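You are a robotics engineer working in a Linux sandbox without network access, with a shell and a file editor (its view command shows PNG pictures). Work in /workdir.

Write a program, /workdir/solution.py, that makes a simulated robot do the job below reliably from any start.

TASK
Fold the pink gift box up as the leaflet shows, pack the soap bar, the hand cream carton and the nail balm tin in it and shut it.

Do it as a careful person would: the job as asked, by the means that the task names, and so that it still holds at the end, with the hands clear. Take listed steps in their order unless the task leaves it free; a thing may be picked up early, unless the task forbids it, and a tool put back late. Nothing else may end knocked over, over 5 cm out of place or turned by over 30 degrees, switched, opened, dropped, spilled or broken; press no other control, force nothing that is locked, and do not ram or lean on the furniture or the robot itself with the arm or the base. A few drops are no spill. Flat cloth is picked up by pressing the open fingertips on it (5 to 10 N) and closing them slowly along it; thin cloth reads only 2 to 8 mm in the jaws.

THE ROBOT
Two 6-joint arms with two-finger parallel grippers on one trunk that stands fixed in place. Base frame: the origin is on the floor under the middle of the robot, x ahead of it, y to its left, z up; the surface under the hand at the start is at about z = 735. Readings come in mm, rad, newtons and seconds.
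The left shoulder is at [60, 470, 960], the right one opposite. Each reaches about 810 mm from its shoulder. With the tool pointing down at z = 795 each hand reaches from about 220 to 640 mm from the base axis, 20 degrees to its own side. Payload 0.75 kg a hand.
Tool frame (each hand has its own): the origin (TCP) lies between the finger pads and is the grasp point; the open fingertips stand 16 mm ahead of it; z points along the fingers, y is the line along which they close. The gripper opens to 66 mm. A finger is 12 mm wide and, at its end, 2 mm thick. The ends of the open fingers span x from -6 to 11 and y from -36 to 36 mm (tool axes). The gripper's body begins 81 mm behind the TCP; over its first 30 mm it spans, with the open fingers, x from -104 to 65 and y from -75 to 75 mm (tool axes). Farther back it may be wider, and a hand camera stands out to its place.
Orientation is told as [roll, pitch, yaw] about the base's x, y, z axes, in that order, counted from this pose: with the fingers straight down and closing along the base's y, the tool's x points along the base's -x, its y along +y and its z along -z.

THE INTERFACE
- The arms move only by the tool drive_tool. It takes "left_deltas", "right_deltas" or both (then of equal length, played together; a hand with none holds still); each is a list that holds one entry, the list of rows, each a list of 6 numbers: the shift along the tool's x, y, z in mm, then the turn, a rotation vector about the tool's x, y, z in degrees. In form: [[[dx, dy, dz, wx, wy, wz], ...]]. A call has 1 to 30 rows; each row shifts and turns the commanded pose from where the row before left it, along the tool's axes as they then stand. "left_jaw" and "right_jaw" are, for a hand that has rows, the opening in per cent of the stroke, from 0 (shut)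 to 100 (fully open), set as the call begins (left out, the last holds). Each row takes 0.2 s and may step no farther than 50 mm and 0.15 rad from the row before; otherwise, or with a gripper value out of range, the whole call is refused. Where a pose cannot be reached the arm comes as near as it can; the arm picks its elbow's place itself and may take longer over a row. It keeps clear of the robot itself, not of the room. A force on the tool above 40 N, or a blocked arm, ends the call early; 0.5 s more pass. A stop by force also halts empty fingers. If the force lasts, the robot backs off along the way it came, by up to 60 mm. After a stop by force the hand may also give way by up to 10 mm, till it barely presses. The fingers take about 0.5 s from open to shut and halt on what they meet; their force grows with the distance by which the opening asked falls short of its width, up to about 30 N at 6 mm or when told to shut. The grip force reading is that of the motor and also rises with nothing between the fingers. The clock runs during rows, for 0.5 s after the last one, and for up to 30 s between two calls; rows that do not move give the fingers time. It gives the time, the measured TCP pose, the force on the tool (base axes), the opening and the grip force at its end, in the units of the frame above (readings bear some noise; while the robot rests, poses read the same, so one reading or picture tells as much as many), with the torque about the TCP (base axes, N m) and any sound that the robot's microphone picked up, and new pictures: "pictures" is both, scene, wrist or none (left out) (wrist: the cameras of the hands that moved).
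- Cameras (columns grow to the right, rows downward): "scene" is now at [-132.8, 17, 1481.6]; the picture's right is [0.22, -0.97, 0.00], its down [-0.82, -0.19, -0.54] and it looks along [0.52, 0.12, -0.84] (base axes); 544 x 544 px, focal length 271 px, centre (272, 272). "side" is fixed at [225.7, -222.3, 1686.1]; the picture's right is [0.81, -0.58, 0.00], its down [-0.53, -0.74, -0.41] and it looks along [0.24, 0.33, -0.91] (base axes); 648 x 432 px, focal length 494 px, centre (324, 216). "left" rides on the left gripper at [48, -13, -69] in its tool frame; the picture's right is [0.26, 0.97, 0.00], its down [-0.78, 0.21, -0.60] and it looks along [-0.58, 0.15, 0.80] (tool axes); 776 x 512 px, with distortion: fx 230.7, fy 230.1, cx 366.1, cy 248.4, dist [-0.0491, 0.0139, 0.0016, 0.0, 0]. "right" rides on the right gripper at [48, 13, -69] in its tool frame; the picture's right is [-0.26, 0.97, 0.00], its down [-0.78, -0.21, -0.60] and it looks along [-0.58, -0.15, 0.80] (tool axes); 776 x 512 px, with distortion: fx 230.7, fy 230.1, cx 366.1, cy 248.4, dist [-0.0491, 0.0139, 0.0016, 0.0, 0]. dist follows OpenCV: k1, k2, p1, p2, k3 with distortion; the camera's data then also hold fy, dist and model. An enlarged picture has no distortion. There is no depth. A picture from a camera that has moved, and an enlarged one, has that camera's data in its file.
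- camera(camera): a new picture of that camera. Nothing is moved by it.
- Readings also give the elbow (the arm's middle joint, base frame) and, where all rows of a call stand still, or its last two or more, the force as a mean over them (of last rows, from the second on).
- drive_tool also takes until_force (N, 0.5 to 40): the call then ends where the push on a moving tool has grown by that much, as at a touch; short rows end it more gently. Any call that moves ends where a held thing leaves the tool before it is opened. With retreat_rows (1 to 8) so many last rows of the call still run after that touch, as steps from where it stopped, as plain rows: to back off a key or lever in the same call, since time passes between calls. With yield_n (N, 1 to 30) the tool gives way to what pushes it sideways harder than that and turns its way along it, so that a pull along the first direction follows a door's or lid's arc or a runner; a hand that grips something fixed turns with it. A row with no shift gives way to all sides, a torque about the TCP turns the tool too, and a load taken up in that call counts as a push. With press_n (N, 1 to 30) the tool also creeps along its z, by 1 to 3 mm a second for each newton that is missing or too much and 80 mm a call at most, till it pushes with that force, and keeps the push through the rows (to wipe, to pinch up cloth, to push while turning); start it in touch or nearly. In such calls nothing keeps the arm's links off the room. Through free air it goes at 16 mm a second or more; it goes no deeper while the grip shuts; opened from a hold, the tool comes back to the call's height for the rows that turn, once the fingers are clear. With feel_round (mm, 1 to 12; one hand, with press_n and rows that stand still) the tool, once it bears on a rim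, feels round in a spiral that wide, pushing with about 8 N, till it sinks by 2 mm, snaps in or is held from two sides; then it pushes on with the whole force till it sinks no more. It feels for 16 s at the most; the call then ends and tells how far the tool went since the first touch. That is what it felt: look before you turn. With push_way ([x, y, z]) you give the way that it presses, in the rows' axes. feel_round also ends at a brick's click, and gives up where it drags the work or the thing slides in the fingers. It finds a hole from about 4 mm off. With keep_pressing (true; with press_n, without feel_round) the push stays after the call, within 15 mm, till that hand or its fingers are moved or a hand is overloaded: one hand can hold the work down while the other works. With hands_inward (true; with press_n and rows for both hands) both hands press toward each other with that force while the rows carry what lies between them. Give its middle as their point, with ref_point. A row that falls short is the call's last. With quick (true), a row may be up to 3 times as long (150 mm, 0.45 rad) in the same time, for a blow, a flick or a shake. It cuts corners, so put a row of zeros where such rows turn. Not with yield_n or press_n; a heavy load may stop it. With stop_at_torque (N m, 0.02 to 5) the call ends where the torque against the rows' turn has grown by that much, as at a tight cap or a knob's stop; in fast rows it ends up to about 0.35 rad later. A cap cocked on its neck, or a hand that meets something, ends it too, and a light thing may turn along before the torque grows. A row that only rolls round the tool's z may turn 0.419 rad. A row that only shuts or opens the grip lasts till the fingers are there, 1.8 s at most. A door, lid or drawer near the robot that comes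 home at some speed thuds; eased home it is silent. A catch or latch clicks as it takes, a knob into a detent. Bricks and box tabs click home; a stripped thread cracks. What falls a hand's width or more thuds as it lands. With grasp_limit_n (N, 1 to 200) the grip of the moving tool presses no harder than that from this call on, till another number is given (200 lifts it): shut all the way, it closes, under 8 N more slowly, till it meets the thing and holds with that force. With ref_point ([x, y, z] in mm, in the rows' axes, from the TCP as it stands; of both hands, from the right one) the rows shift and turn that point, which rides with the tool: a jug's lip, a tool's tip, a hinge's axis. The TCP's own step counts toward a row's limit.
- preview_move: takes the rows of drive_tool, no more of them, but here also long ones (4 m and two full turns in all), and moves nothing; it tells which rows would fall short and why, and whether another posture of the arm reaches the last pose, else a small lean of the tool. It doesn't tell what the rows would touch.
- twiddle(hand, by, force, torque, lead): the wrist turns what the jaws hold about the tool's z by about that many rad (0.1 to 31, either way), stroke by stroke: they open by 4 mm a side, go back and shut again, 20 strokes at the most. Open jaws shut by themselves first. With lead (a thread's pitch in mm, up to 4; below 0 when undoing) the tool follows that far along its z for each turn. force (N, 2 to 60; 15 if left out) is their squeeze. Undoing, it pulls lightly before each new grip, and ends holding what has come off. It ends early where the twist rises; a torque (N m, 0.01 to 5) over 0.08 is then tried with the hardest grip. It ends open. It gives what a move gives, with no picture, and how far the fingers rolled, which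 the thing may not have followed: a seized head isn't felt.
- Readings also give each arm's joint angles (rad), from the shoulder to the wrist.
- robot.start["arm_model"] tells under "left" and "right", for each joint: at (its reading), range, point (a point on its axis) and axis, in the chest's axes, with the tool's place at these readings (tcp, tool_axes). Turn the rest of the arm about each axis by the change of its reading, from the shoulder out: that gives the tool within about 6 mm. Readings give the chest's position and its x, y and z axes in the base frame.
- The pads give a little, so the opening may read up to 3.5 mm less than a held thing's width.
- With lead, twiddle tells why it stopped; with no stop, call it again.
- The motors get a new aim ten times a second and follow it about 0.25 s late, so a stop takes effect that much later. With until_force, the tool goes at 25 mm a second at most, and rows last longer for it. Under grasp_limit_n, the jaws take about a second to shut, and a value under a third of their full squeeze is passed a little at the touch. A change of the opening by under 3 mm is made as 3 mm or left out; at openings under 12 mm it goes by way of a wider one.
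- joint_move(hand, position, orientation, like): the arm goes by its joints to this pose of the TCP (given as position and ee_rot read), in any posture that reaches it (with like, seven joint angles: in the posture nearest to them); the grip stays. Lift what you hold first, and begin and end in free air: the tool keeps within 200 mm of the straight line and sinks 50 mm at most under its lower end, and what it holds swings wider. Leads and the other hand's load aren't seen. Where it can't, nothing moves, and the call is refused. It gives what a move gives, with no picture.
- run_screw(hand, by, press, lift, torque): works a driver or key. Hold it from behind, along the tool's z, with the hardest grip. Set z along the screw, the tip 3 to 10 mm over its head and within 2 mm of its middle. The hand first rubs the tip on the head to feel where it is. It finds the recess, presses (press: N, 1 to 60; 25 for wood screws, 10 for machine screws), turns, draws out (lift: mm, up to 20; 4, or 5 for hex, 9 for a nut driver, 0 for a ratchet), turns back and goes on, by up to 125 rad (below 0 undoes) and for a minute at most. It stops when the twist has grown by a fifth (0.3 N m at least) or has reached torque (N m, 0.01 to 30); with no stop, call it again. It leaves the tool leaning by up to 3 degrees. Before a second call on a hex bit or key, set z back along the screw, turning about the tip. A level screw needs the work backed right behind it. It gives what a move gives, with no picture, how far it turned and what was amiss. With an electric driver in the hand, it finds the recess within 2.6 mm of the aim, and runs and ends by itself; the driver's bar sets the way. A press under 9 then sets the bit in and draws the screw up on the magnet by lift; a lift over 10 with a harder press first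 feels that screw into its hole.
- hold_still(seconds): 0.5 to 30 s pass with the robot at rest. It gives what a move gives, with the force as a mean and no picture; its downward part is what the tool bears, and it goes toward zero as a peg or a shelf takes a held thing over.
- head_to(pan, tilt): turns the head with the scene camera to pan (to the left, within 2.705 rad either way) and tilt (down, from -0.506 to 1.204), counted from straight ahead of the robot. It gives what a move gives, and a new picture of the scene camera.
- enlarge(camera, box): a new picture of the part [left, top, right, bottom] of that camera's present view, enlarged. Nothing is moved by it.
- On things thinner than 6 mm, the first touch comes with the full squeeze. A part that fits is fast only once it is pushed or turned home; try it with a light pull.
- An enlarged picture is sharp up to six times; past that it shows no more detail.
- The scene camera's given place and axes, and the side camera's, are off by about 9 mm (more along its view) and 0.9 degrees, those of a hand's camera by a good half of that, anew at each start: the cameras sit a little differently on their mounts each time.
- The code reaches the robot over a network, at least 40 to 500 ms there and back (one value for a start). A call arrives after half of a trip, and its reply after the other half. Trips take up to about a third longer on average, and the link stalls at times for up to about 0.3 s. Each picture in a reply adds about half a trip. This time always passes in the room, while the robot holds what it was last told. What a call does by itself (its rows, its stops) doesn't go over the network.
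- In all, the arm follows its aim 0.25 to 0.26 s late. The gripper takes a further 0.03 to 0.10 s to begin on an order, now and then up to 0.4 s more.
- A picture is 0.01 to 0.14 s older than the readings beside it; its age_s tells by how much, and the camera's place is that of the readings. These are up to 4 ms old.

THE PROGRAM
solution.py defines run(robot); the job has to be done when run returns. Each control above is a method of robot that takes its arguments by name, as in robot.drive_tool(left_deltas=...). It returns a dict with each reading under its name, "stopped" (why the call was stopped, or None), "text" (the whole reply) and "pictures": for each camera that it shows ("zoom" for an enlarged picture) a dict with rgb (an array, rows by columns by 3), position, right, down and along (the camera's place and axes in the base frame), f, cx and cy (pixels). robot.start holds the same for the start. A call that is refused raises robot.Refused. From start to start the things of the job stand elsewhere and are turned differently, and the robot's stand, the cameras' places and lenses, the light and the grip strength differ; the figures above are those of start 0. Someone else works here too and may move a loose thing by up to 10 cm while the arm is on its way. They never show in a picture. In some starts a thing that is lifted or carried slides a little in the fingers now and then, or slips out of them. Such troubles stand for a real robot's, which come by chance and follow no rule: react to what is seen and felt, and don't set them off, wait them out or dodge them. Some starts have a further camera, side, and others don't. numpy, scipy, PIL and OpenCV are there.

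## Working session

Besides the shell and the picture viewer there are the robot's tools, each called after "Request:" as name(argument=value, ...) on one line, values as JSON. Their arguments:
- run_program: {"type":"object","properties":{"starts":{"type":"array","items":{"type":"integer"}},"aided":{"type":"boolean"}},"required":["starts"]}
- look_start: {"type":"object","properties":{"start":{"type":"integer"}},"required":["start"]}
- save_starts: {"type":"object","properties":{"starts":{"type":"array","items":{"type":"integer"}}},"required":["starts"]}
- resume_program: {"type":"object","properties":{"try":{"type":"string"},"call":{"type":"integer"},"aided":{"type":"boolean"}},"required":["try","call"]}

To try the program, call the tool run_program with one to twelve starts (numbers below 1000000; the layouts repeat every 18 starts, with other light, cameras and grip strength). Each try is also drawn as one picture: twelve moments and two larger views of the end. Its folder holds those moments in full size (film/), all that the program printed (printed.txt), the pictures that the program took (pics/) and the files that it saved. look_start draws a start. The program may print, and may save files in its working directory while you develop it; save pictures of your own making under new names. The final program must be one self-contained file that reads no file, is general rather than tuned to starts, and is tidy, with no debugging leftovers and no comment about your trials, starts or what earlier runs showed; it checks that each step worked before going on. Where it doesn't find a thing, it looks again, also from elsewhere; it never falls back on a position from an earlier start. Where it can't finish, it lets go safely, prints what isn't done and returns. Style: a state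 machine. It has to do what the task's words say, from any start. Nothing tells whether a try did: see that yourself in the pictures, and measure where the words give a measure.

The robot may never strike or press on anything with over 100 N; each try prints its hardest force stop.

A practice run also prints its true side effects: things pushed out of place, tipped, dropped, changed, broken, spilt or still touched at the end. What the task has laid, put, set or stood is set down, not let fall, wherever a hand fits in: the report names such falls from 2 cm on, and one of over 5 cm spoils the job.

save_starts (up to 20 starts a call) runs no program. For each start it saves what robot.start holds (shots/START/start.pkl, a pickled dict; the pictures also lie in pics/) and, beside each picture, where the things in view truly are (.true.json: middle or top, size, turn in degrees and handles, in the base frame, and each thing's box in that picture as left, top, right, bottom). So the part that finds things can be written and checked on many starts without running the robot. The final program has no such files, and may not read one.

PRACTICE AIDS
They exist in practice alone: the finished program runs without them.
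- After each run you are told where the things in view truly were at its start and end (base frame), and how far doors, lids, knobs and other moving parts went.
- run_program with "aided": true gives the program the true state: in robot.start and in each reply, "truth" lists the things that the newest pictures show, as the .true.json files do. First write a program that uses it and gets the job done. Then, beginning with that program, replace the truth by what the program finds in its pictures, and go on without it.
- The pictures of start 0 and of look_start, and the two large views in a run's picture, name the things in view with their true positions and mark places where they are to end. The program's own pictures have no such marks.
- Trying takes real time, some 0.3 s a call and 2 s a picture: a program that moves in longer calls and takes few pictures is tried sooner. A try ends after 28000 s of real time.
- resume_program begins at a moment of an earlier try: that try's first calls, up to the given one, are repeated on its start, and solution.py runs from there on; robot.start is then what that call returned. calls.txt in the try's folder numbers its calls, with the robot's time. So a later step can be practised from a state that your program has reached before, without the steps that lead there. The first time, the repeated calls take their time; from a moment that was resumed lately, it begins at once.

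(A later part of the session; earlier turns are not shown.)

```bash
cd /workdir; cat src/a_base.py src/b_arm.py
```

```text
import re
from functools import cached_property, lru_cache
from itertools import islice, product

import cv2
import numpy as np
from scipy.ndimage import gaussian_filter1d, map_coordinates
from scipy.optimize import least_squares
from scipy.spatial import ConvexHull
from scipy.spatial.distance import cdist
from scipy.spatial.transform import Rotation

TABLE = 735.0
SIDES = ("left", "right")
UP = np.array([0.0, 0.0, 1.0])
TOOL_DOWN = np.diag([-1.0, 1.0, -1.0])


class Trouble(Exception):
    """A step could not be done."""


def vec(*values):
    return np.array(values, float)


def unit(v):
    return np.asarray(v, float) / np.linalg.norm(v, axis=-1, keepdims=True)


def cross(a, b):
    return vec(a[1] * b[2] - a[2] * b[1], a[2] * b[0] - a[0] * b[2], a[0] * b[1] - a[1] * b[0])


def rot(w):
    return cv2.Rodrigues(np.array(w, float))[0]


def rotvec(R):
    s = 0.5 * vec(R[2, 1] - R[1, 2], R[0, 2] - R[2, 0], R[1, 0] - R[0, 1])
    sine, cosine = np.linalg.norm(s), 0.5 * (np.trace(R) - 1)
    if cosine < -0.9:
        return Rotation.from_matrix(R).as_rotvec()
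    return s if sine < 1e-9 else s / sine * np.arctan2(sine, cosine)


def turn(axis, degrees):
    return rot(unit(axis) * np.radians(degrees))


def sind(degrees):
    return np.sin(np.radians(degrees))


def cosd(degrees):
    return np.cos(np.radians(degrees))


def axes_of(z, y):
    """Tool axes with the fingers along z that close as nearly as can be along y."""
    z = unit(z)
    y = unit(y - z * (y @ z))
    return np.c_[cross(y, z), y, z]


def pointing(azimuth, lean=90):
    """The direction that leans from straight down toward an azimuth."""
    return vec(cosd(azimuth) * sind(lean), sind(azimuth) * sind(lean), -cosd(lean))


def bearing_of(v):
    return np.degrees(np.arctan2(v[1], v[0]))


class Pose:
    """A rigid placement: position p in mm and rotation R."""

    def __init__(self, p=(0, 0, 0), R=None):
        self.p = np.array(p, float)
        self.R = np.eye(3) if R is None else np.array(R, float)

    def __matmul__(self, other):
        return Pose(self.p + self.R @ other.p, self.R @ other.R)

    def __call__(self, points):
        return np.asarray(points, float) @ self.R.T + self.p

    def inv(self):
        return Pose(-self.R.T @ self.p, self.R.T)

    def shifted(self, shift):
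        return Pose(self.p + shift, self.R)

    def nudged(self, twist):
        return Pose(self.p + twist[:3], rot(twist[3:]) @ self.R)

    def twist_to(self, other):
        return np.r_[other.p - self.p, rotvec(other.R @ self.R.T)]


def pivot(point, axis, degrees):
    """The turn about an axis through a point."""
    R = turn(axis, degrees)
    return Pose(point - R @ point, R)


class View:
    """A picture with its lens and its place (axes: right, down, along)."""

    def __init__(self, picture, pose=None):
        self.rgb = picture["rgb"]
        self.size = self.rgb.shape[1::-1]
        self.focal = vec(picture["f"], picture.get("fy", picture["f"]))
        self.centre = vec(picture["cx"], picture["cy"])
        self.dist = picture.get("dist")
        axes = np.c_[picture["right"], picture["down"], picture["along"]]
        self.pose = pose or Pose(picture["position"], Rotation.from_matrix(axes).as_matrix())
        self.smooth = cv2.GaussianBlur(self.rgb.astype(np.float32), (0, 0), 0.8)
        self.light = self.smooth.mean(2)
        self.pink = self.tint(vec(1, -2, 1) / 3)

    def tint(self, weights):
        """A difference of the colour channels, apart from brightness."""
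        return self.smooth @ np.float32(weights) / (self.light + 10)

    def project(self, points, pose=None):
        pose = pose or self.pose
        local = (np.asarray(points, float) - pose.p) @ pose.R
        xy = local[..., :2] / np.maximum(local[..., 2:], 1.0)
        if self.dist is not None:
            k1, k2, p1, p2, _ = self.dist
            x, y = xy[..., 0], xy[..., 1]
            r2 = x * x + y * y
            gain = 1 + k1 * r2 + k2 * r2 * r2
            xy = np.stack([x * gain + 2 * p1 * x * y + p2 * (r2 + 2 * x * x),
                           y * gain + 2 * p2 * x * y + p1 * (r2 + 2 * y * y)], -1)
        return xy * self.focal + self.centre

    def shows(self, points, pose=None, margin=2):
        pose = pose or self.pose
        local = (np.asarray(points, float) - pose.p) @ pose.R
        uv = self.project(points, pose)
        ahead = np.linalg.norm(local, axis=-1) < 2.6 * local[..., 2]
        return ahead & (uv > margin).all(-1) & (uv < np.array(self.size) - margin).all(-1)

    def window(self, point, reach, pose):
        """The part of the picture that shows `reach` mm round a point."""
        size = np.array(self.size)
        half = size / size[1] * np.clip(reach * self.focal[0] / max(1, (point - pose.p) @ pose.R[:, 2]), 40, size[1] / 2)
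        middle = np.clip(self.project(point, pose), half, size - half)
        return np.r_[middle - half, middle + half]

    @staticmethod
    def sample(image, uv):
        return map_coordinates(image, [uv[..., 1] - 0.5, uv[..., 0] - 0.5], order=1, mode="nearest")


# ---------------------------------------------------------------- arms

TIP = vec(3.5, 0, 16)
WRIST = vec(0, 0, -100)
FULL_GAP = 66.0
JOINTS = [0, 1, 3, 4, 5, 6]
STIFFNESS = vec(250, 250, 230, 50, 120, 30) * 1000.0
FRICTION_LAG = vec(2.9, 13, 7, 2.5, 3.5, 2.3) / 1000.0
SHOULDER_FRICTION = 10.0
ERROR_SPREAD = np.r_[[0.03] * 6, [8.0] * 3, [0.006] * 3, [0.004] * 4, [0.6] * 3, [0.005] * 3]


class Arm:
    """Kinematics of one arm, the errors of its readings and the friction lag of its joints."""

    def __init__(self, side, start):
        model = start["arm_model"][side]
        chest = Pose(start["chest position"], np.array(start["chest axes"]).T)
        self.side = side
        self.sign = 1 if side == "left" else -1
        self.zero = np.array(model["at"])[JOINTS]
        self.limits = np.array(model["range"])[JOINTS]
        self.pivots = chest(np.array(model["point"])[JOINTS])
        self.axes = unit(np.array(model["axis"])[JOINTS] @ chest.R.T)
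        self.tool = chest @ Pose(model["tcp"], Rotation.from_matrix(np.array(model["tool_axes"]).T).as_matrix())
        self.errors = np.zeros(len(ERROR_SPREAD))
        self.mount = self.lens = None
        self.droop = np.zeros(6)
        self.laden = False
        self.read(start)
        self.rebase(self.reading)

    def read(self, reply):
        self.q = np.array(reply[self.side + "_joint angles"])[JOINTS]
        R = Rotation.from_euler("xyz", reply[self.side + "_ee_rot"]).as_matrix() @ TOOL_DOWN
        self.reading = Pose(reply[self.side + "_position"], R)
        self.gap = reply[self.side + "_finger_gap"]
        self.force = np.array(reply[self.side + "_wrist_force"])

    def rebase(self, aim):
        """Takes note of the pose from which the next rows count."""
        self.aim = aim
        self.q_goal = self.q.copy()
        self.heading = np.zeros(6)
        self.push = np.zeros(3)

    def frames(self, q):
        R, t = np.eye(3), np.zeros(3)
        pivots, axes = np.empty((6, 3)), np.empty((6, 3))
        for i in range(6):
            pivots[i], axes[i] = R @ self.pivots[i] + t, R @ self.axes[i]
            step = rot(self.axes[i] * (q[i] - self.zero[i]))
            t = t + R @ (self.pivots[i] - step @ self.pivots[i])
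            R = R @ step
        return Pose(t, R) @ self.tool, pivots, axes

    def jacobian(self, q):
        pose, pivots, axes = self.frames(q)
        return pose, np.vstack([np.cross(axes, pose.p - pivots).T, axes.T])

    def true_pose(self, q=None, errors=None):
        """Where the tool is at these joint readings, after offsets, sag and the stand's shift."""
        q = self.q if q is None else q
        errors = self.errors if errors is None else errors
        pose, pivots, axes = self.frames(q)
        weight_at = pivots[5] * 0.9 + 0.1 * pose.p
        levers = np.cross(weight_at - pivots[1:5], -UP)
        sag = (levers * axes[1:5]).sum(1) / vec(150, 150, 50, 50)
        pose = self.frames(q + errors[:6] + np.r_[0, errors[12:16] * sag, 0])[0]
        stand = rot(errors[9:12])
        return Pose(self.pivots[1] + errors[6:9] + stand @ (pose.p - self.pivots[1]), stand @ pose.R)

    def camera_pose(self, q=None, errors=None):
        errors = self.errors if errors is None else errors
        return self.true_pose(q, errors) @ self.mount.nudged(errors[16:])

    def solve(self, goal, q, true=True):
        """Joint readings for a pose, and by how many mm they miss it."""
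        weights = vec(1, 1, 1, 200, 200, 200)
        q = np.array(q, float)
        for _ in range(40):
            pose, J = self.jacobian(q)
            miss = (self.true_pose(q) if true else pose).twist_to(goal) * weights
            if np.abs(miss).max() < 0.03:
                break
            J = J * weights[:, None]
            step = np.linalg.solve(J.T @ J + 4 * np.eye(6), J.T @ miss)
            q = np.clip(q + step * min(1, 0.4 / np.abs(step).max()), self.limits[:, 0], self.limits[:, 1])
        return q, np.linalg.norm(miss)

    def postures(self, p, R):
        """Closed form for many true poses: readings for both bends of the wrist, the wrist's distance, the elbow."""
        upper, fore = self.pivots[2] - self.pivots[1], self.pivots[4] - self.pivots[2]
        a, b = np.linalg.norm(upper), np.linalg.norm(fore)
        ahead0 = unit((upper + fore) * (1, 1, 0))
        bearing0 = np.arctan2(ahead0[1], ahead0[0])
        upper0, fore0 = np.arctan2(upper[2], upper @ ahead0), np.arctan2(fore[2], fore @ ahead0)
        stand = rot(self.errors[9:12])
        R = stand.T @ R
        d = (p - self.pivots[1] - self.errors[6:9]) @ stand - np.linalg.norm(self.tool.p - self.pivots[4]) * R[..., 2]
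        span = np.linalg.norm(d, axis=-1)
        bearing, rise = np.arctan2(d[..., 1], d[..., 0]), np.arcsin(d[..., 2] / span)
        upper = rise + np.arccos(np.clip((a * a + span ** 2 - b * b) / (2 * a * span), -1, 1))
        fore = rise - np.arccos(np.clip((b * b + span ** 2 - a * a) / (2 * b * span), -1, 1))

        def forearm(bearing, rise):
            ahead = np.stack([np.cos(bearing) * np.cos(rise), np.sin(bearing) * np.cos(rise), np.sin(rise)], -1)
            left = np.stack([-np.sin(bearing), np.cos(bearing), 0 * bearing], -1)
            return np.stack([ahead, left, np.cross(ahead, left)], -2)
        straight = forearm(bearing0, fore0) @ self.frames(np.r_[self.zero[:3], 0, 0, 0])[0].R
        M = forearm(bearing, fore) @ R @ straight.T
        q = np.stack([self.zero[0] - self.sign * (bearing - bearing0), self.zero[1] - (upper - upper0),
                      self.zero[2] - (fore - upper) + (fore0 - upper0),
                      -self.sign * np.arctan2(M[..., 1, 0], -M[..., 2, 0]), np.arccos(np.clip(M[..., 0, 0], -1, 1)),
                      -self.sign * np.arctan2(M[..., 0, 1], M[..., 0, 2])], -1)
        q = np.stack([q, q * vec(1, 1, 1, 1, -1, 1) + vec(0, 0, 0, np.pi, 0, np.pi)]) - self.errors[:6]
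        elbow = self.pivots[1] + a * forearm(bearing, upper)[..., 0, :]
        return (q + np.pi) % (2 * np.pi) - np.pi, span, elbow

    def aims(self, path, pushes):
        """Poses to command, which lead the path by the friction lag and press with the given forces."""
        aims = []
        for q, push in zip(path, pushes):
            moving = np.abs(q - self.q_goal) > 0.0008
            self.heading = np.where(moving, np.sign(q - self.q_goal), self.heading)
            self.q_goal = np.where(moving, q, self.q_goal)
            pose, J = self.jacobian(q)
            lag = FRICTION_LAG * vec(1, 0.034 * np.linalg.norm((pose(WRIST) - self.pivots[1])[:2]) / 13, 1, 1, 1, 1)
            if push[2] < -9 and self.heading[1] * J[2, 1] > 0:
                push = push - SHOULDER_FRICTION * UP
            torque = J[:3].T @ push + J[3:].T @ cross(pose.R @ TIP, push)
            aims.append(self.frames(q + self.heading * lag + torque / STIFFNESS)[0].nudged(self.droop))
        self.q_goal, self.push = np.array(path[-1]), np.array(pushes[-1], float)
        return aims

    def learn_droop(self, gain):
        """After a free move: takes up a share of what the tool still misses."""
        miss = self.frames(self.q)[0].twist_to(self.frames(self.q_goal)[0])
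        if np.linalg.norm(miss[:3]) < 20:
            self.droop += gain * miss * vec(1, 1, 1, 0.5, 0.5, 0.5)
```

```bash
cd /workdir; cat src/c_motion.py src/e_box.py
```

```text
# ---------------------------------------------------------------- motion

JOINT_PACE = vec(1.6, 1.6, 1.3, 0.8, 0.8, 0.8)


def tool_pose(point, R, at=TIP):
    """The tool pose that puts the tool's point `at` on `point`."""
    return Pose(np.asarray(point, float) - R @ at, R)


class Motion:
    """Turns paths of true tool poses into the robot's rows."""

    def __init__(self, robot):
        self.robot = robot
        self.arms = {side: Arm(side, robot.start) for side in SIDES}
        self.clicks = 0

    def note(self, reply):
        self.clicks += str(reply.get("heard", "")).count("click")
        for arm in self.arms.values():
            arm.read(reply)
        return reply

    def line(self, arm, poses, speed, q=None):
        """Joint readings along straight pieces through the poses, `speed` mm a row at the fingertips."""
        q = arm.q_goal if q is None else q
        here, path = arm.true_pose(q), []
        for goal in poses:
            start, end, w = here(TIP), goal(TIP), rotvec(goal.R @ here.R.T)
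            count = int(max(1, np.ceil(np.linalg.norm(end - start) / speed), np.ceil(np.linalg.norm(w) * 200 / max(speed, 10))))
            for share in np.arange(1, count + 1) / count:
                q, miss = arm.solve(tool_pose(start + (end - start) * share, rot(w * share) @ here.R), q)
                if miss > 3:
                    raise Trouble(f"the {arm.side} hand can't reach {np.round(end)}")
                path.append(q)
            here = goal
        return path

    def play(self, arm, path, push=None, jaw=None, rest=1, free=False, **options):
        """Runs a joint path; `push` is a force in N, or one for each row. A free move teaches how the arm droops."""
        pushes = np.atleast_2d(arm.push if push is None else push)
        count = max(len(path), len(pushes)) + rest
        path = list(path) + [path[-1] if len(path) else arm.q_goal] * (count - len(path))
        aims = arm.aims(path, np.vstack([pushes, np.repeat(pushes[-1:], count - len(pushes), 0)]))
        if jaw is not None:
            options[arm.side + "_jaw"] = float(np.clip(100 * jaw / FULL_GAP, 0, 100))
        while aims:
            rows, marks = self.rows(arm, aims)
            reply = self.note(self.robot.drive_tool(**{arm.side + "_deltas": [rows]}, **options))
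            halt = reply["stopped"] or ("out of reach" in reply["text"] and "a pose was out of reach")
            if halt and "left the tool" not in halt:
                arm.rebase(arm.reading)
                raise Trouble(f"the {arm.side} hand was stopped: {halt}")
            if halt:
                row = re.search(r"row (\d+)", halt)
                marks = [0] + marks[:int(row.group(1)) - 1] if row else marks
                arm.aim = arm.reading
                if arm.laden:
                    arm.rebase(arm.reading)
                    raise Trouble(f"the {arm.side} hand has lost its load")
            aims = aims[marks[-1]:]
        if free and not arm.push.any():
            arm.learn_droop(0.5)

    @staticmethod
    def rows(arm, aims):
        """One call's rows toward the aims, and how many aims are reached after each row."""
        rows, marks, done = [], [], 0
        while len(rows) < 30 and done < len(aims):
            step, back = arm.aim.twist_to(aims[done]), arm.aim.R.T
            parts = 1 + int(max(np.linalg.norm(step[:3]) / 48, np.linalg.norm(step[3:]) / 0.145))
            rows.append((np.r_[back @ step[:3], np.degrees(back @ step[3:])] / parts).tolist())
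            arm.aim = arm.aim.nudged(step / parts)
            done += parts == 1
            marks.append(done)
        return rows, marks

    def move(self, arm, *poses, speed=20, free=False, **options):
        """Moves the tool in straight pieces through the poses."""
        path = self.line(arm, poses, speed)
        if free and path and speed > 8:
            last = path[-2] if len(path) > 1 else arm.q_goal
            path[-1:] = [last + (path[-1] - last) * share for share in (0.55, 0.85, 1.0)]
        self.play(arm, path, free=free, **options)

    def press(self, arm, force):
        self.play(arm, [], np.linspace(arm.push, -force * UP, 3))

    def wait(self, seconds):
        self.note(self.robot.hold_still(seconds=seconds))

    def settle(self, arm, goal, within=1.2, tries=4):
        """Corrects a free hand until its fingertips read close to the goal."""
        q = arm.solve(goal, arm.q)[0]
        for _ in range(tries):
            if np.linalg.norm(arm.true_pose()(TIP) - goal(TIP)) < within:
                break
            arm.q_goal = arm.q.copy()
            self.play(arm, [(q + arm.q) / 2, q], free=True)


# ---------------------------------------------------------------- the blank
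# Box frame: origin on the table under the floor's middle, x to the right, y toward the lid.

CARD = 1.5
HALF_X, HALF_Y, HEIGHT = 86.0, 59.5, 52.0


def both_halves(half):
    return half + [(-x, y) for x, y in reversed(half)]


def make_panels():
    """name: (parent, a point of the hinge, the hinge's axis, outline in the flat blank)."""
    panels = {
        "floor": (None, (0, 59.5), (-1, 0), both_halves([(86, -59.5), (86, 59.5)])),
        "front": ("floor", (0, -59.5), (-1, 0), both_halves([(86, -111.5), (86, -59.5)])),
        "rim": ("front", (0, -111.5), (-1, 0), both_halves([(84.4, -116.2), (84.4, -111.5)])),
        "inner": ("rim", (0, -116.2), (-1, 0), both_halves([(31, -167.1), (33, -169.2), (63, -169.2), (65, -167.1),
                                                             (82, -167.1), (84.4, -116.2)])),
        "back": ("floor", (0, 59.5), (1, 0), both_halves([(86, 59.5), (86, 111.5)])),
        "lid": ("back", (0, 111.5), (1, 0), both_halves([(82.6, 111.5), (82.6, 224)])),
        "flap": ("lid", (0, 224), (1, 0), both_halves([(78.5, 224), (66.6, 269.3)])),
    }
    for side, s in (("left", -1), ("right", 1)):
        def mirrored(outline, sy=1):
            return [(s * x, sy * y) for x, y in outline][::s * sy]
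        ear = [(88, 57.2), (137.2, 57.2), (137.3, 96.2), (127.3, 116.4), (88, 116.4)]
        wing = [(82.6, 117.2), (92.5, 119.9), (100.4, 125.2), (107.6, 132.9), (115.9, 144.4), (127.6, 167.3),
                (127.6, 203), (82.6, 220.5)]
        wall = [(86, -57.2), (138.5, -57.2), (138.5, 57.2), (86, 57.2)]
        panels[side] = ("floor", (s * 86, 0), (0, -s), mirrored(wall))
        panels[side + " front ear"] = (side, (0, -57.2), (-1, 0), mirrored(ear, -1))
        panels[side + " back ear"] = (side, (0, 57.2), (1, 0), mirrored(ear))
        panels[side + " wing"] = ("lid", (s * 82.6, 0), (0, -s), mirrored(wing))
    return panels


PANELS = make_panels()
OUTLINE = np.array(both_halves([
    (31, -167.1), (33, -169.2), (63, -169.2), (65, -167.1), (82, -167.1), (84.4, -116.6), (88, -116.4),
    (127.3, -116.4), (137.3, -96.2), (137.2, -57), (138.5, -57), (138.5, 57), (137.2, 57), (137.3, 96.2),
    (127.3, 116.4), (88, 116.4), (82.6, 117.2), (92.5, 119.9), (100.4, 125.2), (107.6, 132.9), (115.9, 144.4),
    (127.6, 167.3), (127.6, 203), (82.6, 220.5), (78.5, 224), (66.6, 269.3)]))


def outline_samples(polygon, step=4.0):
    """Points along a counter-clockwise polygon, clear of its corners, with the edges' directions."""
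    points, directions = [], []
    for a, b in zip(polygon, np.roll(polygon, -1, 0)):
        length = np.linalg.norm(b - a)
        if length > 8:
            for share in np.linspace(2.5 / length, 1 - 2.5 / length, max(2, int(length / step))):
                points.append(a + (b - a) * share)
                directions.append((b - a) / length)
    return np.array(points), np.array(directions)


def box_pose(x, y, yaw):
    return Pose((x, y, TABLE), turn(UP, yaw))


def panel_points(outline):
    """Points on a panel: close together along its rim, wider apart inside."""
    outline = np.array(outline, float)
    rim = [a + (b - a) * share for a, b in zip(outline, np.roll(outline, -1, 0))
           for share in np.arange(0, 1, 4 / max(4, np.linalg.norm(b - a)))]
    (x0, y0), (x1, y1) = outline.min(0), outline.max(0)
    inside = [(x, y) for x in np.arange(x0 + 5, x1, 9) for y in np.arange(y0 + 5, y1, 9)
              if cv2.pointPolygonTest(outline.astype(np.float32), (x, y), True) > 2]
    return np.c_[rim + inside, np.zeros(len(rim + inside))]


PANEL_POINTS = {name: panel_points(panel[3]) for name, panel in PANELS.items()}


class Carton:
    """The box: its place and the angle of each crease, from 0 (flat) to 90 degrees (folded).

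    The floor's angle is that by which the box is rocked back onto its lid."""

    def __init__(self, pose, angles=None):
        self.pose = pose
        self.angles = dict(angles or dict.fromkeys(PANELS, 0.0))
        self.frames = {None: pose @ Pose(UP * CARD / 2)}

    def bent(self, changes):
        return Carton(self.pose, {**self.angles, **changes})

    def at(self, pose):
        return Carton(pose, self.angles)

    def frame(self, name):
        """Takes a panel's points of the flat blank to where they are now."""
        if name not in self.frames:
            parent, point, axis, _ = PANELS[name]
            self.frames[name] = self.frame(parent) @ pivot(vec(*point, 0), vec(*axis, 0), self.angles[name])
        return self.frames[name]

    def points(self, names=PANELS):
        return np.vstack([self.frame(name)(PANEL_POINTS[name]) for name in names])


def fit_flat(view, box, radii):
    """The camera's pose from the flat blank's outline: pose, weight matrix, number of edge points met."""
    flat, directions = outline_samples(OUTLINE)
    points = box(np.c_[flat, np.full(len(flat), CARD)])
    onward = points + np.c_[directions, np.zeros(len(flat))] @ box.R.T
    x = np.zeros(6)
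    for radius in radii:
        pose = view.pose.nudged(x)
        uv = view.project(points, pose)
        normals = unit(view.project(onward, pose) - uv + 1e-9)[:, ::-1] * (-1, 1)
        offsets = np.arange(-radius - 4, radius + 4.1, 0.5)
        lines = uv[:, None] + offsets[:, None] * normals[:, None]
        pink, light = view.sample(view.pink, lines), view.sample(view.light, lines)
        drop = (pink[:, 4:-12] + pink[:, 6:-10] - pink[:, 10:-6] - pink[:, 12:-4]) / 2
        drop[(light[:, 16:] < 80) | (light[:, :-16] < 80)] = 0
        strength, shift = steepest(drop, offsets[8:-8])
        seen = (strength > 0.018) & view.shows(points, pose, radius + 4)
        edges = uv + shift[:, None] * normals

        def misfit(x):
            across = ((view.project(points[seen], view.pose.nudged(x)) - edges[seen]) * normals[seen]).sum(1)
            return np.r_[across, x[:3] / 30, x[3:] / 0.1]
        fit = least_squares(misfit, x, loss="soft_l1" if radius > 6 else "cauchy", f_scale=max(0.5, radius / 8),
                            x_scale=[1, 1, 1, 0.005, 0.005, 0.005])
        x = fit.x
    spread = 0.25 * np.linalg.inv(fit.jac.T @ fit.jac) + np.diag([0.3] * 3 + [0.001] * 3) ** 2
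    return view.pose.nudged(x), np.linalg.cholesky(np.linalg.inv(spread)).T, int((np.abs(fit.fun[:-6]) < 1).sum())
```

```bash
cd /workdir; cat src/f_plan.py
```

```text
# ---------------------------------------------------------------- clearance and the choice of postures

class Solid:
    """A convex body."""

    def __init__(self, corners):
        self.corners = np.array(corners, float)
        self.planes = np.unique(ConvexHull(self.corners).equations.round(5), axis=0)

    def distance(self, points):
        return (points @ self.planes[:, :3].T + self.planes[:, 3]).max(-1).min(initial=FAR)

    def edge_points(self, step):
        on = np.abs(self.corners @ self.planes[:, :3].T + self.planes[:, 3]) < 0.02
        return np.vstack([np.linspace(a, b, 2 + int(np.linalg.norm(b - a) / step))
                          for i, a in enumerate(self.corners) for j, b in enumerate(self.corners[:i])
                          if (on[i] & on[j]).sum() > 1])


def block(xs, ys, zs):
    return Solid([(x, y, z) for x in xs for y in ys for z in zs])


FAR = 60.0
FINGER = Solid(np.vstack([finger_corners(1, 0, 65), finger_corners(1, 0, 65)[4:] - (0, 0, 32)]))
BODY = [block((-32, 32), (-76, 76), (-125, -80)), block((-38, 38), (-38, 38), (-235, -80)),
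        block((25, 66), (-30, 30), (-105, -62)), block((-118, -30), (-33, 33), (-142, -88))]
BODY_POINTS = np.vstack([part.edge_points(16) for part in BODY])
FINGER_POINTS = FINGER.edge_points(10)
DECK, DECK_FRONT = 843.0, 190.0
PLATFORM = block((-400, DECK_FRONT), (-620, 620), (DECK - 60, DECK))
FOREARM = 38.0
BALLS = np.array([(3, 1, 6, 12), (3, 4, -16, 18), (0, 10, -44, 26), (3, -1, 6, 12), (3, -4, -16, 18), (0, -10, -44, 26),
                  (0, 52, -100, 34), (0, -52, -100, 34), (0, 0, -100, 44), (45, 0, -84, 35), (-55, 0, -115, 38),
                  (-92, 0, -115, 38), (0, 0, -150, 44), (0, 0, -200, 44)], float)
RADII = np.r_[BALLS[:, 3], [FOREARM] * 6]


def balls(p, R, gap, elbow):
    """The middles of the balls that cover a hand and its forearm, for one pose or for many."""
    spread = np.sign(BALLS[:, 1]) * (np.arange(len(BALLS)) < 6) * np.asarray(gap, float)[..., None] / 2
    hand = p[..., None, :] + (BALLS[:, :3] + spread[..., None] * vec(0, 1, 0)) @ R.swapaxes(-1, -2)
    wrist = hand[..., -1:, :]
    return np.concatenate([hand, wrist + (elbow[..., None, :] - wrist) * np.linspace(1 / 6, 1, 6)[:, None]], -2)


def apart(one, other):
    """The room between two arms, each given by one or more sets of balls."""
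    gaps = cdist(one.reshape(-1, 3), other.reshape(-1, 3)) - np.resize(RADII, other.size // 3)
    return (gaps.min(1) - np.resize(RADII, one.size // 3)).min()


@lru_cache(None)
def hand_points(gap):
    finger = FINGER_POINTS + (0, gap / 2, 0)
    return np.vstack([finger, finger * (1, -1, 1), BODY_POINTS])


def hand_distance(pose, gap, points, fingers=True):
    """How far points are from the hand's body and, if asked, from its fingers."""
    local = (points - pose.p) @ pose.R
    local[:, 1] = np.abs(local[:, 1])
    local = local[(np.abs(local - (-25, 0, -110)) < (125, 105, 155)).all(1)]
    distance = min(part.distance(local) for part in BODY)
    return min(distance, FINGER.distance(local - (0, gap / 2, 0))) if fingers else distance


class Stage:
    """A moment of a move: all points that the hand's body has to miss, and those that its fingers have to miss too."""

    def __init__(self, everything, shunned=None):
        self.everything = everything
        self.shunned = everything if shunned is None else shunned

    @classmethod
    def of(cls, carton, touch=()):
        return cls(carton.points(), carton.points([name for name in PANELS if name not in touch]))

    def room(self, pose, gap):
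        return min(hand_distance(pose, gap, self.shunned) * 2 - 2, hand_distance(pose, gap, self.everything, False) - 4)


class Way:
    """One way to do a move: for each stage a tool pose in the box frame and a gap of the jaws."""

    def __init__(self, poses, gaps, effort=0.0, **details):
        self.poses, self.gaps, self.effort = poses, np.broadcast_to(gaps, len(poses)), effort
        self.__dict__.update(details)


class Move:
    """Something for a hand to do. Helpers are moves of the other hand, each with the stages it goes along with."""

    def __init__(self, what, ways, stages, helpers=(), sides=SIDES):
        self.what, self.ways, self.stages, self.helpers, self.sides = what, ways, stages, helpers, sides
        self.p = np.array([[pose.p for pose in way.poses] for way in ways])
        self.R = np.array([[pose.R for pose in way.poses] for way in ways])
        self.gaps, self.efforts = np.array([way.gaps for way in ways]), np.array([way.effort for way in ways])
        points = np.array([stage.everything for stage in stages])
        self.swept = points[:, np.ptp(points, axis=0).max(1) > 1].reshape(-1, 3)[::2]
        self.rooms = {}

    def room(self, way):
        """A way's least spare room from the box and the table; the fingers may come closer than the rest."""
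        if way not in self.rooms:
            self.rooms[way] = min(min(pose(BODY_POINTS)[:, 2].min() - 6, stage.room(pose, gap))
                                  for pose, gap, stage in zip(way.poses, way.gaps, self.stages))
        return self.rooms[way]


class Plan:
    """A way of a move, taken by one arm with the box at a given place."""

    def __init__(self, arm, move, way, place, path, elbows, cost):
        self.arm, self.move, self.way, self.place, self.path, self.elbows, self.cost = arm, move, way, place, path, elbows, cost
        self.tightness = None

    @property
    def poses(self):
        return [self.place @ pose for pose in self.way.poses]

    @cached_property
    def bulk(self):
        poses = self.poses
        return balls(np.array([pose.p for pose in poses]), np.array([pose.R for pose in poses]), self.way.gaps, self.elbows)


class Planner(Motion):
    """Picks postures that reach well and keep clear, and travels between them."""

    def __init__(self, robot):
        super().__init__(robot)
        self.carton = None
        self.fixtures = {"platform": PLATFORM}

    def other(self, arm):
        return self.arms["right" if arm.side == "left" else "left"]

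    def free(self, points):
        """How far points are from all that stands about, the box apart."""
        return min(fixture.distance(points) for fixture in self.fixtures.values())

    def clearance(self, pose, gap, bulk, box_points):
        """The hand's and the forearm's spare room from what stands about, and the forearm's from the box."""
        forearm = bulk[-7:]
        return min(self.free(pose(hand_points(round(gap)))) - 6, self.free(forearm) - FOREARM + 5,
                   cdist(forearm, box_points).min(initial=2 * FAR) - FOREARM)

    def bulk(self, arm, q=None, gap=None):
        q = arm.q if q is None else q
        pose = arm.true_pose(q)
        return balls(pose.p, pose.R, arm.gap if gap is None else gap, arm.frames(q)[1][2])

    @staticmethod
    def reach(move, place, arm):
        """For each way: its cost with that of stretching and of a straight wrist, its joint path and the elbow's."""
        q, span, elbows = arm.postures(place(move.p), place.R @ move.R)
        q = np.unwrap(q, axis=2)
        spare = np.minimum(q - arm.limits[:, 0], arm.limits[:, 1] - q).min((2, 3))
        bend = np.abs(q[..., 4]).min(2)
        twist = np.abs(np.diff(q[..., 3], axis=2)).sum(2)
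        cost = (np.maximum(0, span.max(1) - 540) / 25) ** 2 + (np.maximum(0, 0.65 - bend) / 0.2) ** 2 + 0.6 * twist \
            + 0.25 * np.abs(q[..., 3]).max(2) ** 2 + 0.5 * (q[..., 0, 4] < 0) + np.maximum(0, 0.4 - spare) * 4
        cost[(spare < 0.1) | (bend < 0.22) | (span.max(1) > 592)] = np.inf
        return cost.min(0) + move.efforts, q[cost.argmin(0), np.arange(len(move.ways))], elbows

    def rank(self, move, place, arm):
        """An arm's plans for a move, cheapest first."""
        costs, paths, elbows = self.reach(move, place, arm)
        return [Plan(arm, move, move.ways[i], place, paths[i], elbows[i], costs[i])
                for i in np.argsort(costs)[:np.isfinite(costs).sum()] if move.rooms.get(move.ways[i], 0) >= 0]

    def tightness(self, plan):
        """What it costs that a plan passes close to things; no price will do if it meets one."""
        if plan.tightness is None:
            room = plan.move.room(plan.way)
            for i, stage in enumerate(plan.move.stages):
                if room >= 0:
                    pose, box_points = plan.place @ plan.way.poses[i], plan.place(stage.everything[::8])
                    room = min(room, self.clearance(pose, plan.way.gaps[i], plan.bulk[i], box_points))
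            plan.tightness = np.inf if room < 0 else (max(0, 14 - room) / 7) ** 2
        return plan.tightness

    def best(self, plans, beside, limit=np.inf):
        """The cheapest of ranked plans that keeps clear of everything, the other arm's bulk included: cost and plan."""
        best = None
        for plan in plans:
            if plan.cost >= limit:
                break
            room = apart(plan.bulk, beside) if plan.tightness != np.inf else 0
            cost = plan.cost + (np.inf if room < 8 else (max(0, 40 - room) / 16) ** 2)
            if cost < limit and cost + self.tightness(plan) < limit:
                limit, best = cost + plan.tightness, plan
        return limit if best else np.inf, best

    def team(self, move, place, limit=40.0):
        """The cheapest plans for a move and its helpers with the box at a place: cost and plans."""
        squeeze = (max(0, 8 - self.free(place(move.swept))) / 2.5) ** 2
        best = []
        for arm in (self.arms[side] for side in move.sides):
            helps = None
            works = (work for work in self.rank(move, place, arm)
                     if squeeze + work.cost < limit and squeeze + work.cost + self.tightness(work) < limit)
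            for work in islice(works, 16):
                helps = helps or [self.rank(helper, place, self.other(arm)) for helper, _ in move.helpers]
                cost, plans = squeeze + work.cost + work.tightness, [work]
                for ranked, (_, stages) in zip(helps, move.helpers):
                    extra, plan = self.best(ranked, work.bulk[stages], (limit - cost) / 0.6)
                    cost, plans = cost + 0.6 * extra, plans + [plan]
                if cost < limit:
                    limit, best = cost, plans
        return limit if best else np.inf, best

    def travel(self, arm, q, gap=None, load=()):
        """Goes to a posture by the joints, as high as it takes; `load` has a held thing's points in the tool frame."""
        stage = Stage(self.carton.points() if self.carton else np.empty((0, 3)))
        other, widest = self.bulk(self.other(arm)), max(arm.gap, gap or 0)

        def room(q):
            pose, bulk = arm.true_pose(q), self.bulk(arm, q, widest)
            rooms = [self.clearance(pose, widest, bulk, stage.everything[::6]), stage.room(pose, widest),
                     apart(bulk, other) - 5, pose(hand_points(round(widest)))[:, 2].min() - TABLE - 8]
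            if len(load):
                rooms += [cdist(pose(load), stage.everything).min() - 8, self.free(pose(load)) - 5]
            return min(rooms)

        def raised(q, height):
            return q - vec(0, height / max(300, np.linalg.norm(arm.frames(q)[0].p - arm.pivots[1])), 0, 0, 0, 0)
        start, best = arm.q_goal, (-np.inf, None)
        wanted = min(25, room(start) - 1, room(q) - 1)
        for first, last in ((0, 0), (40, 40), (0, 90), (90, 0), (90, 90), (160, 60), (60, 160), (160, 160), (250, 250)):
            corners = [start, raised(start, first), raised(q, last), q]
            path = np.vstack([np.linspace(a, b, 2 + int(np.abs((b - a) * JOINT_PACE).max() / 0.06))[1:]
                              for a, b in zip(corners, corners[1:]) if (a != b).any()] + [q])
            best = max(best, (min(map(room, path)), path), key=lambda way: way[0])
            if best[0] >= wanted:
                break
        if best[0] < min(wanted, 0) - 3:
            raise Trouble(f"the {arm.side} hand finds no free way")
        self.glide(arm, best[1], gap)

    def glide(self, arm, path, gap=None):
        """Follows a joint path, starting and ending gently."""
        path = np.vstack([arm.q_goal, path])
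        way = np.r_[0, np.cumsum(np.abs(np.diff(path, axis=0) * JOINT_PACE).max(1) + 1e-9)]
        count = int(way[-1] / 0.085) + 3
        marks = way[-1] * (0.5 - 0.5 * np.cos(np.pi * np.arange(1, count + 1) / count))
        rows = np.stack([np.interp(marks, way, joint) for joint in path.T], 1)
        self.play(arm, rows, np.zeros(3), gap, free=True)

    def park(self, arm):
        """Takes a hand out of the way and out of the pictures."""
        q = arm.postures(vec(330, arm.sign * 420, 1000), TOOL_DOWN)[0][0]
        q[5] = np.clip(arm.q_goal[5], -1.5, 1.5)
        if np.abs(q - arm.q_goal)[:3].max() > 0.1:
            self.travel(arm, q)
```

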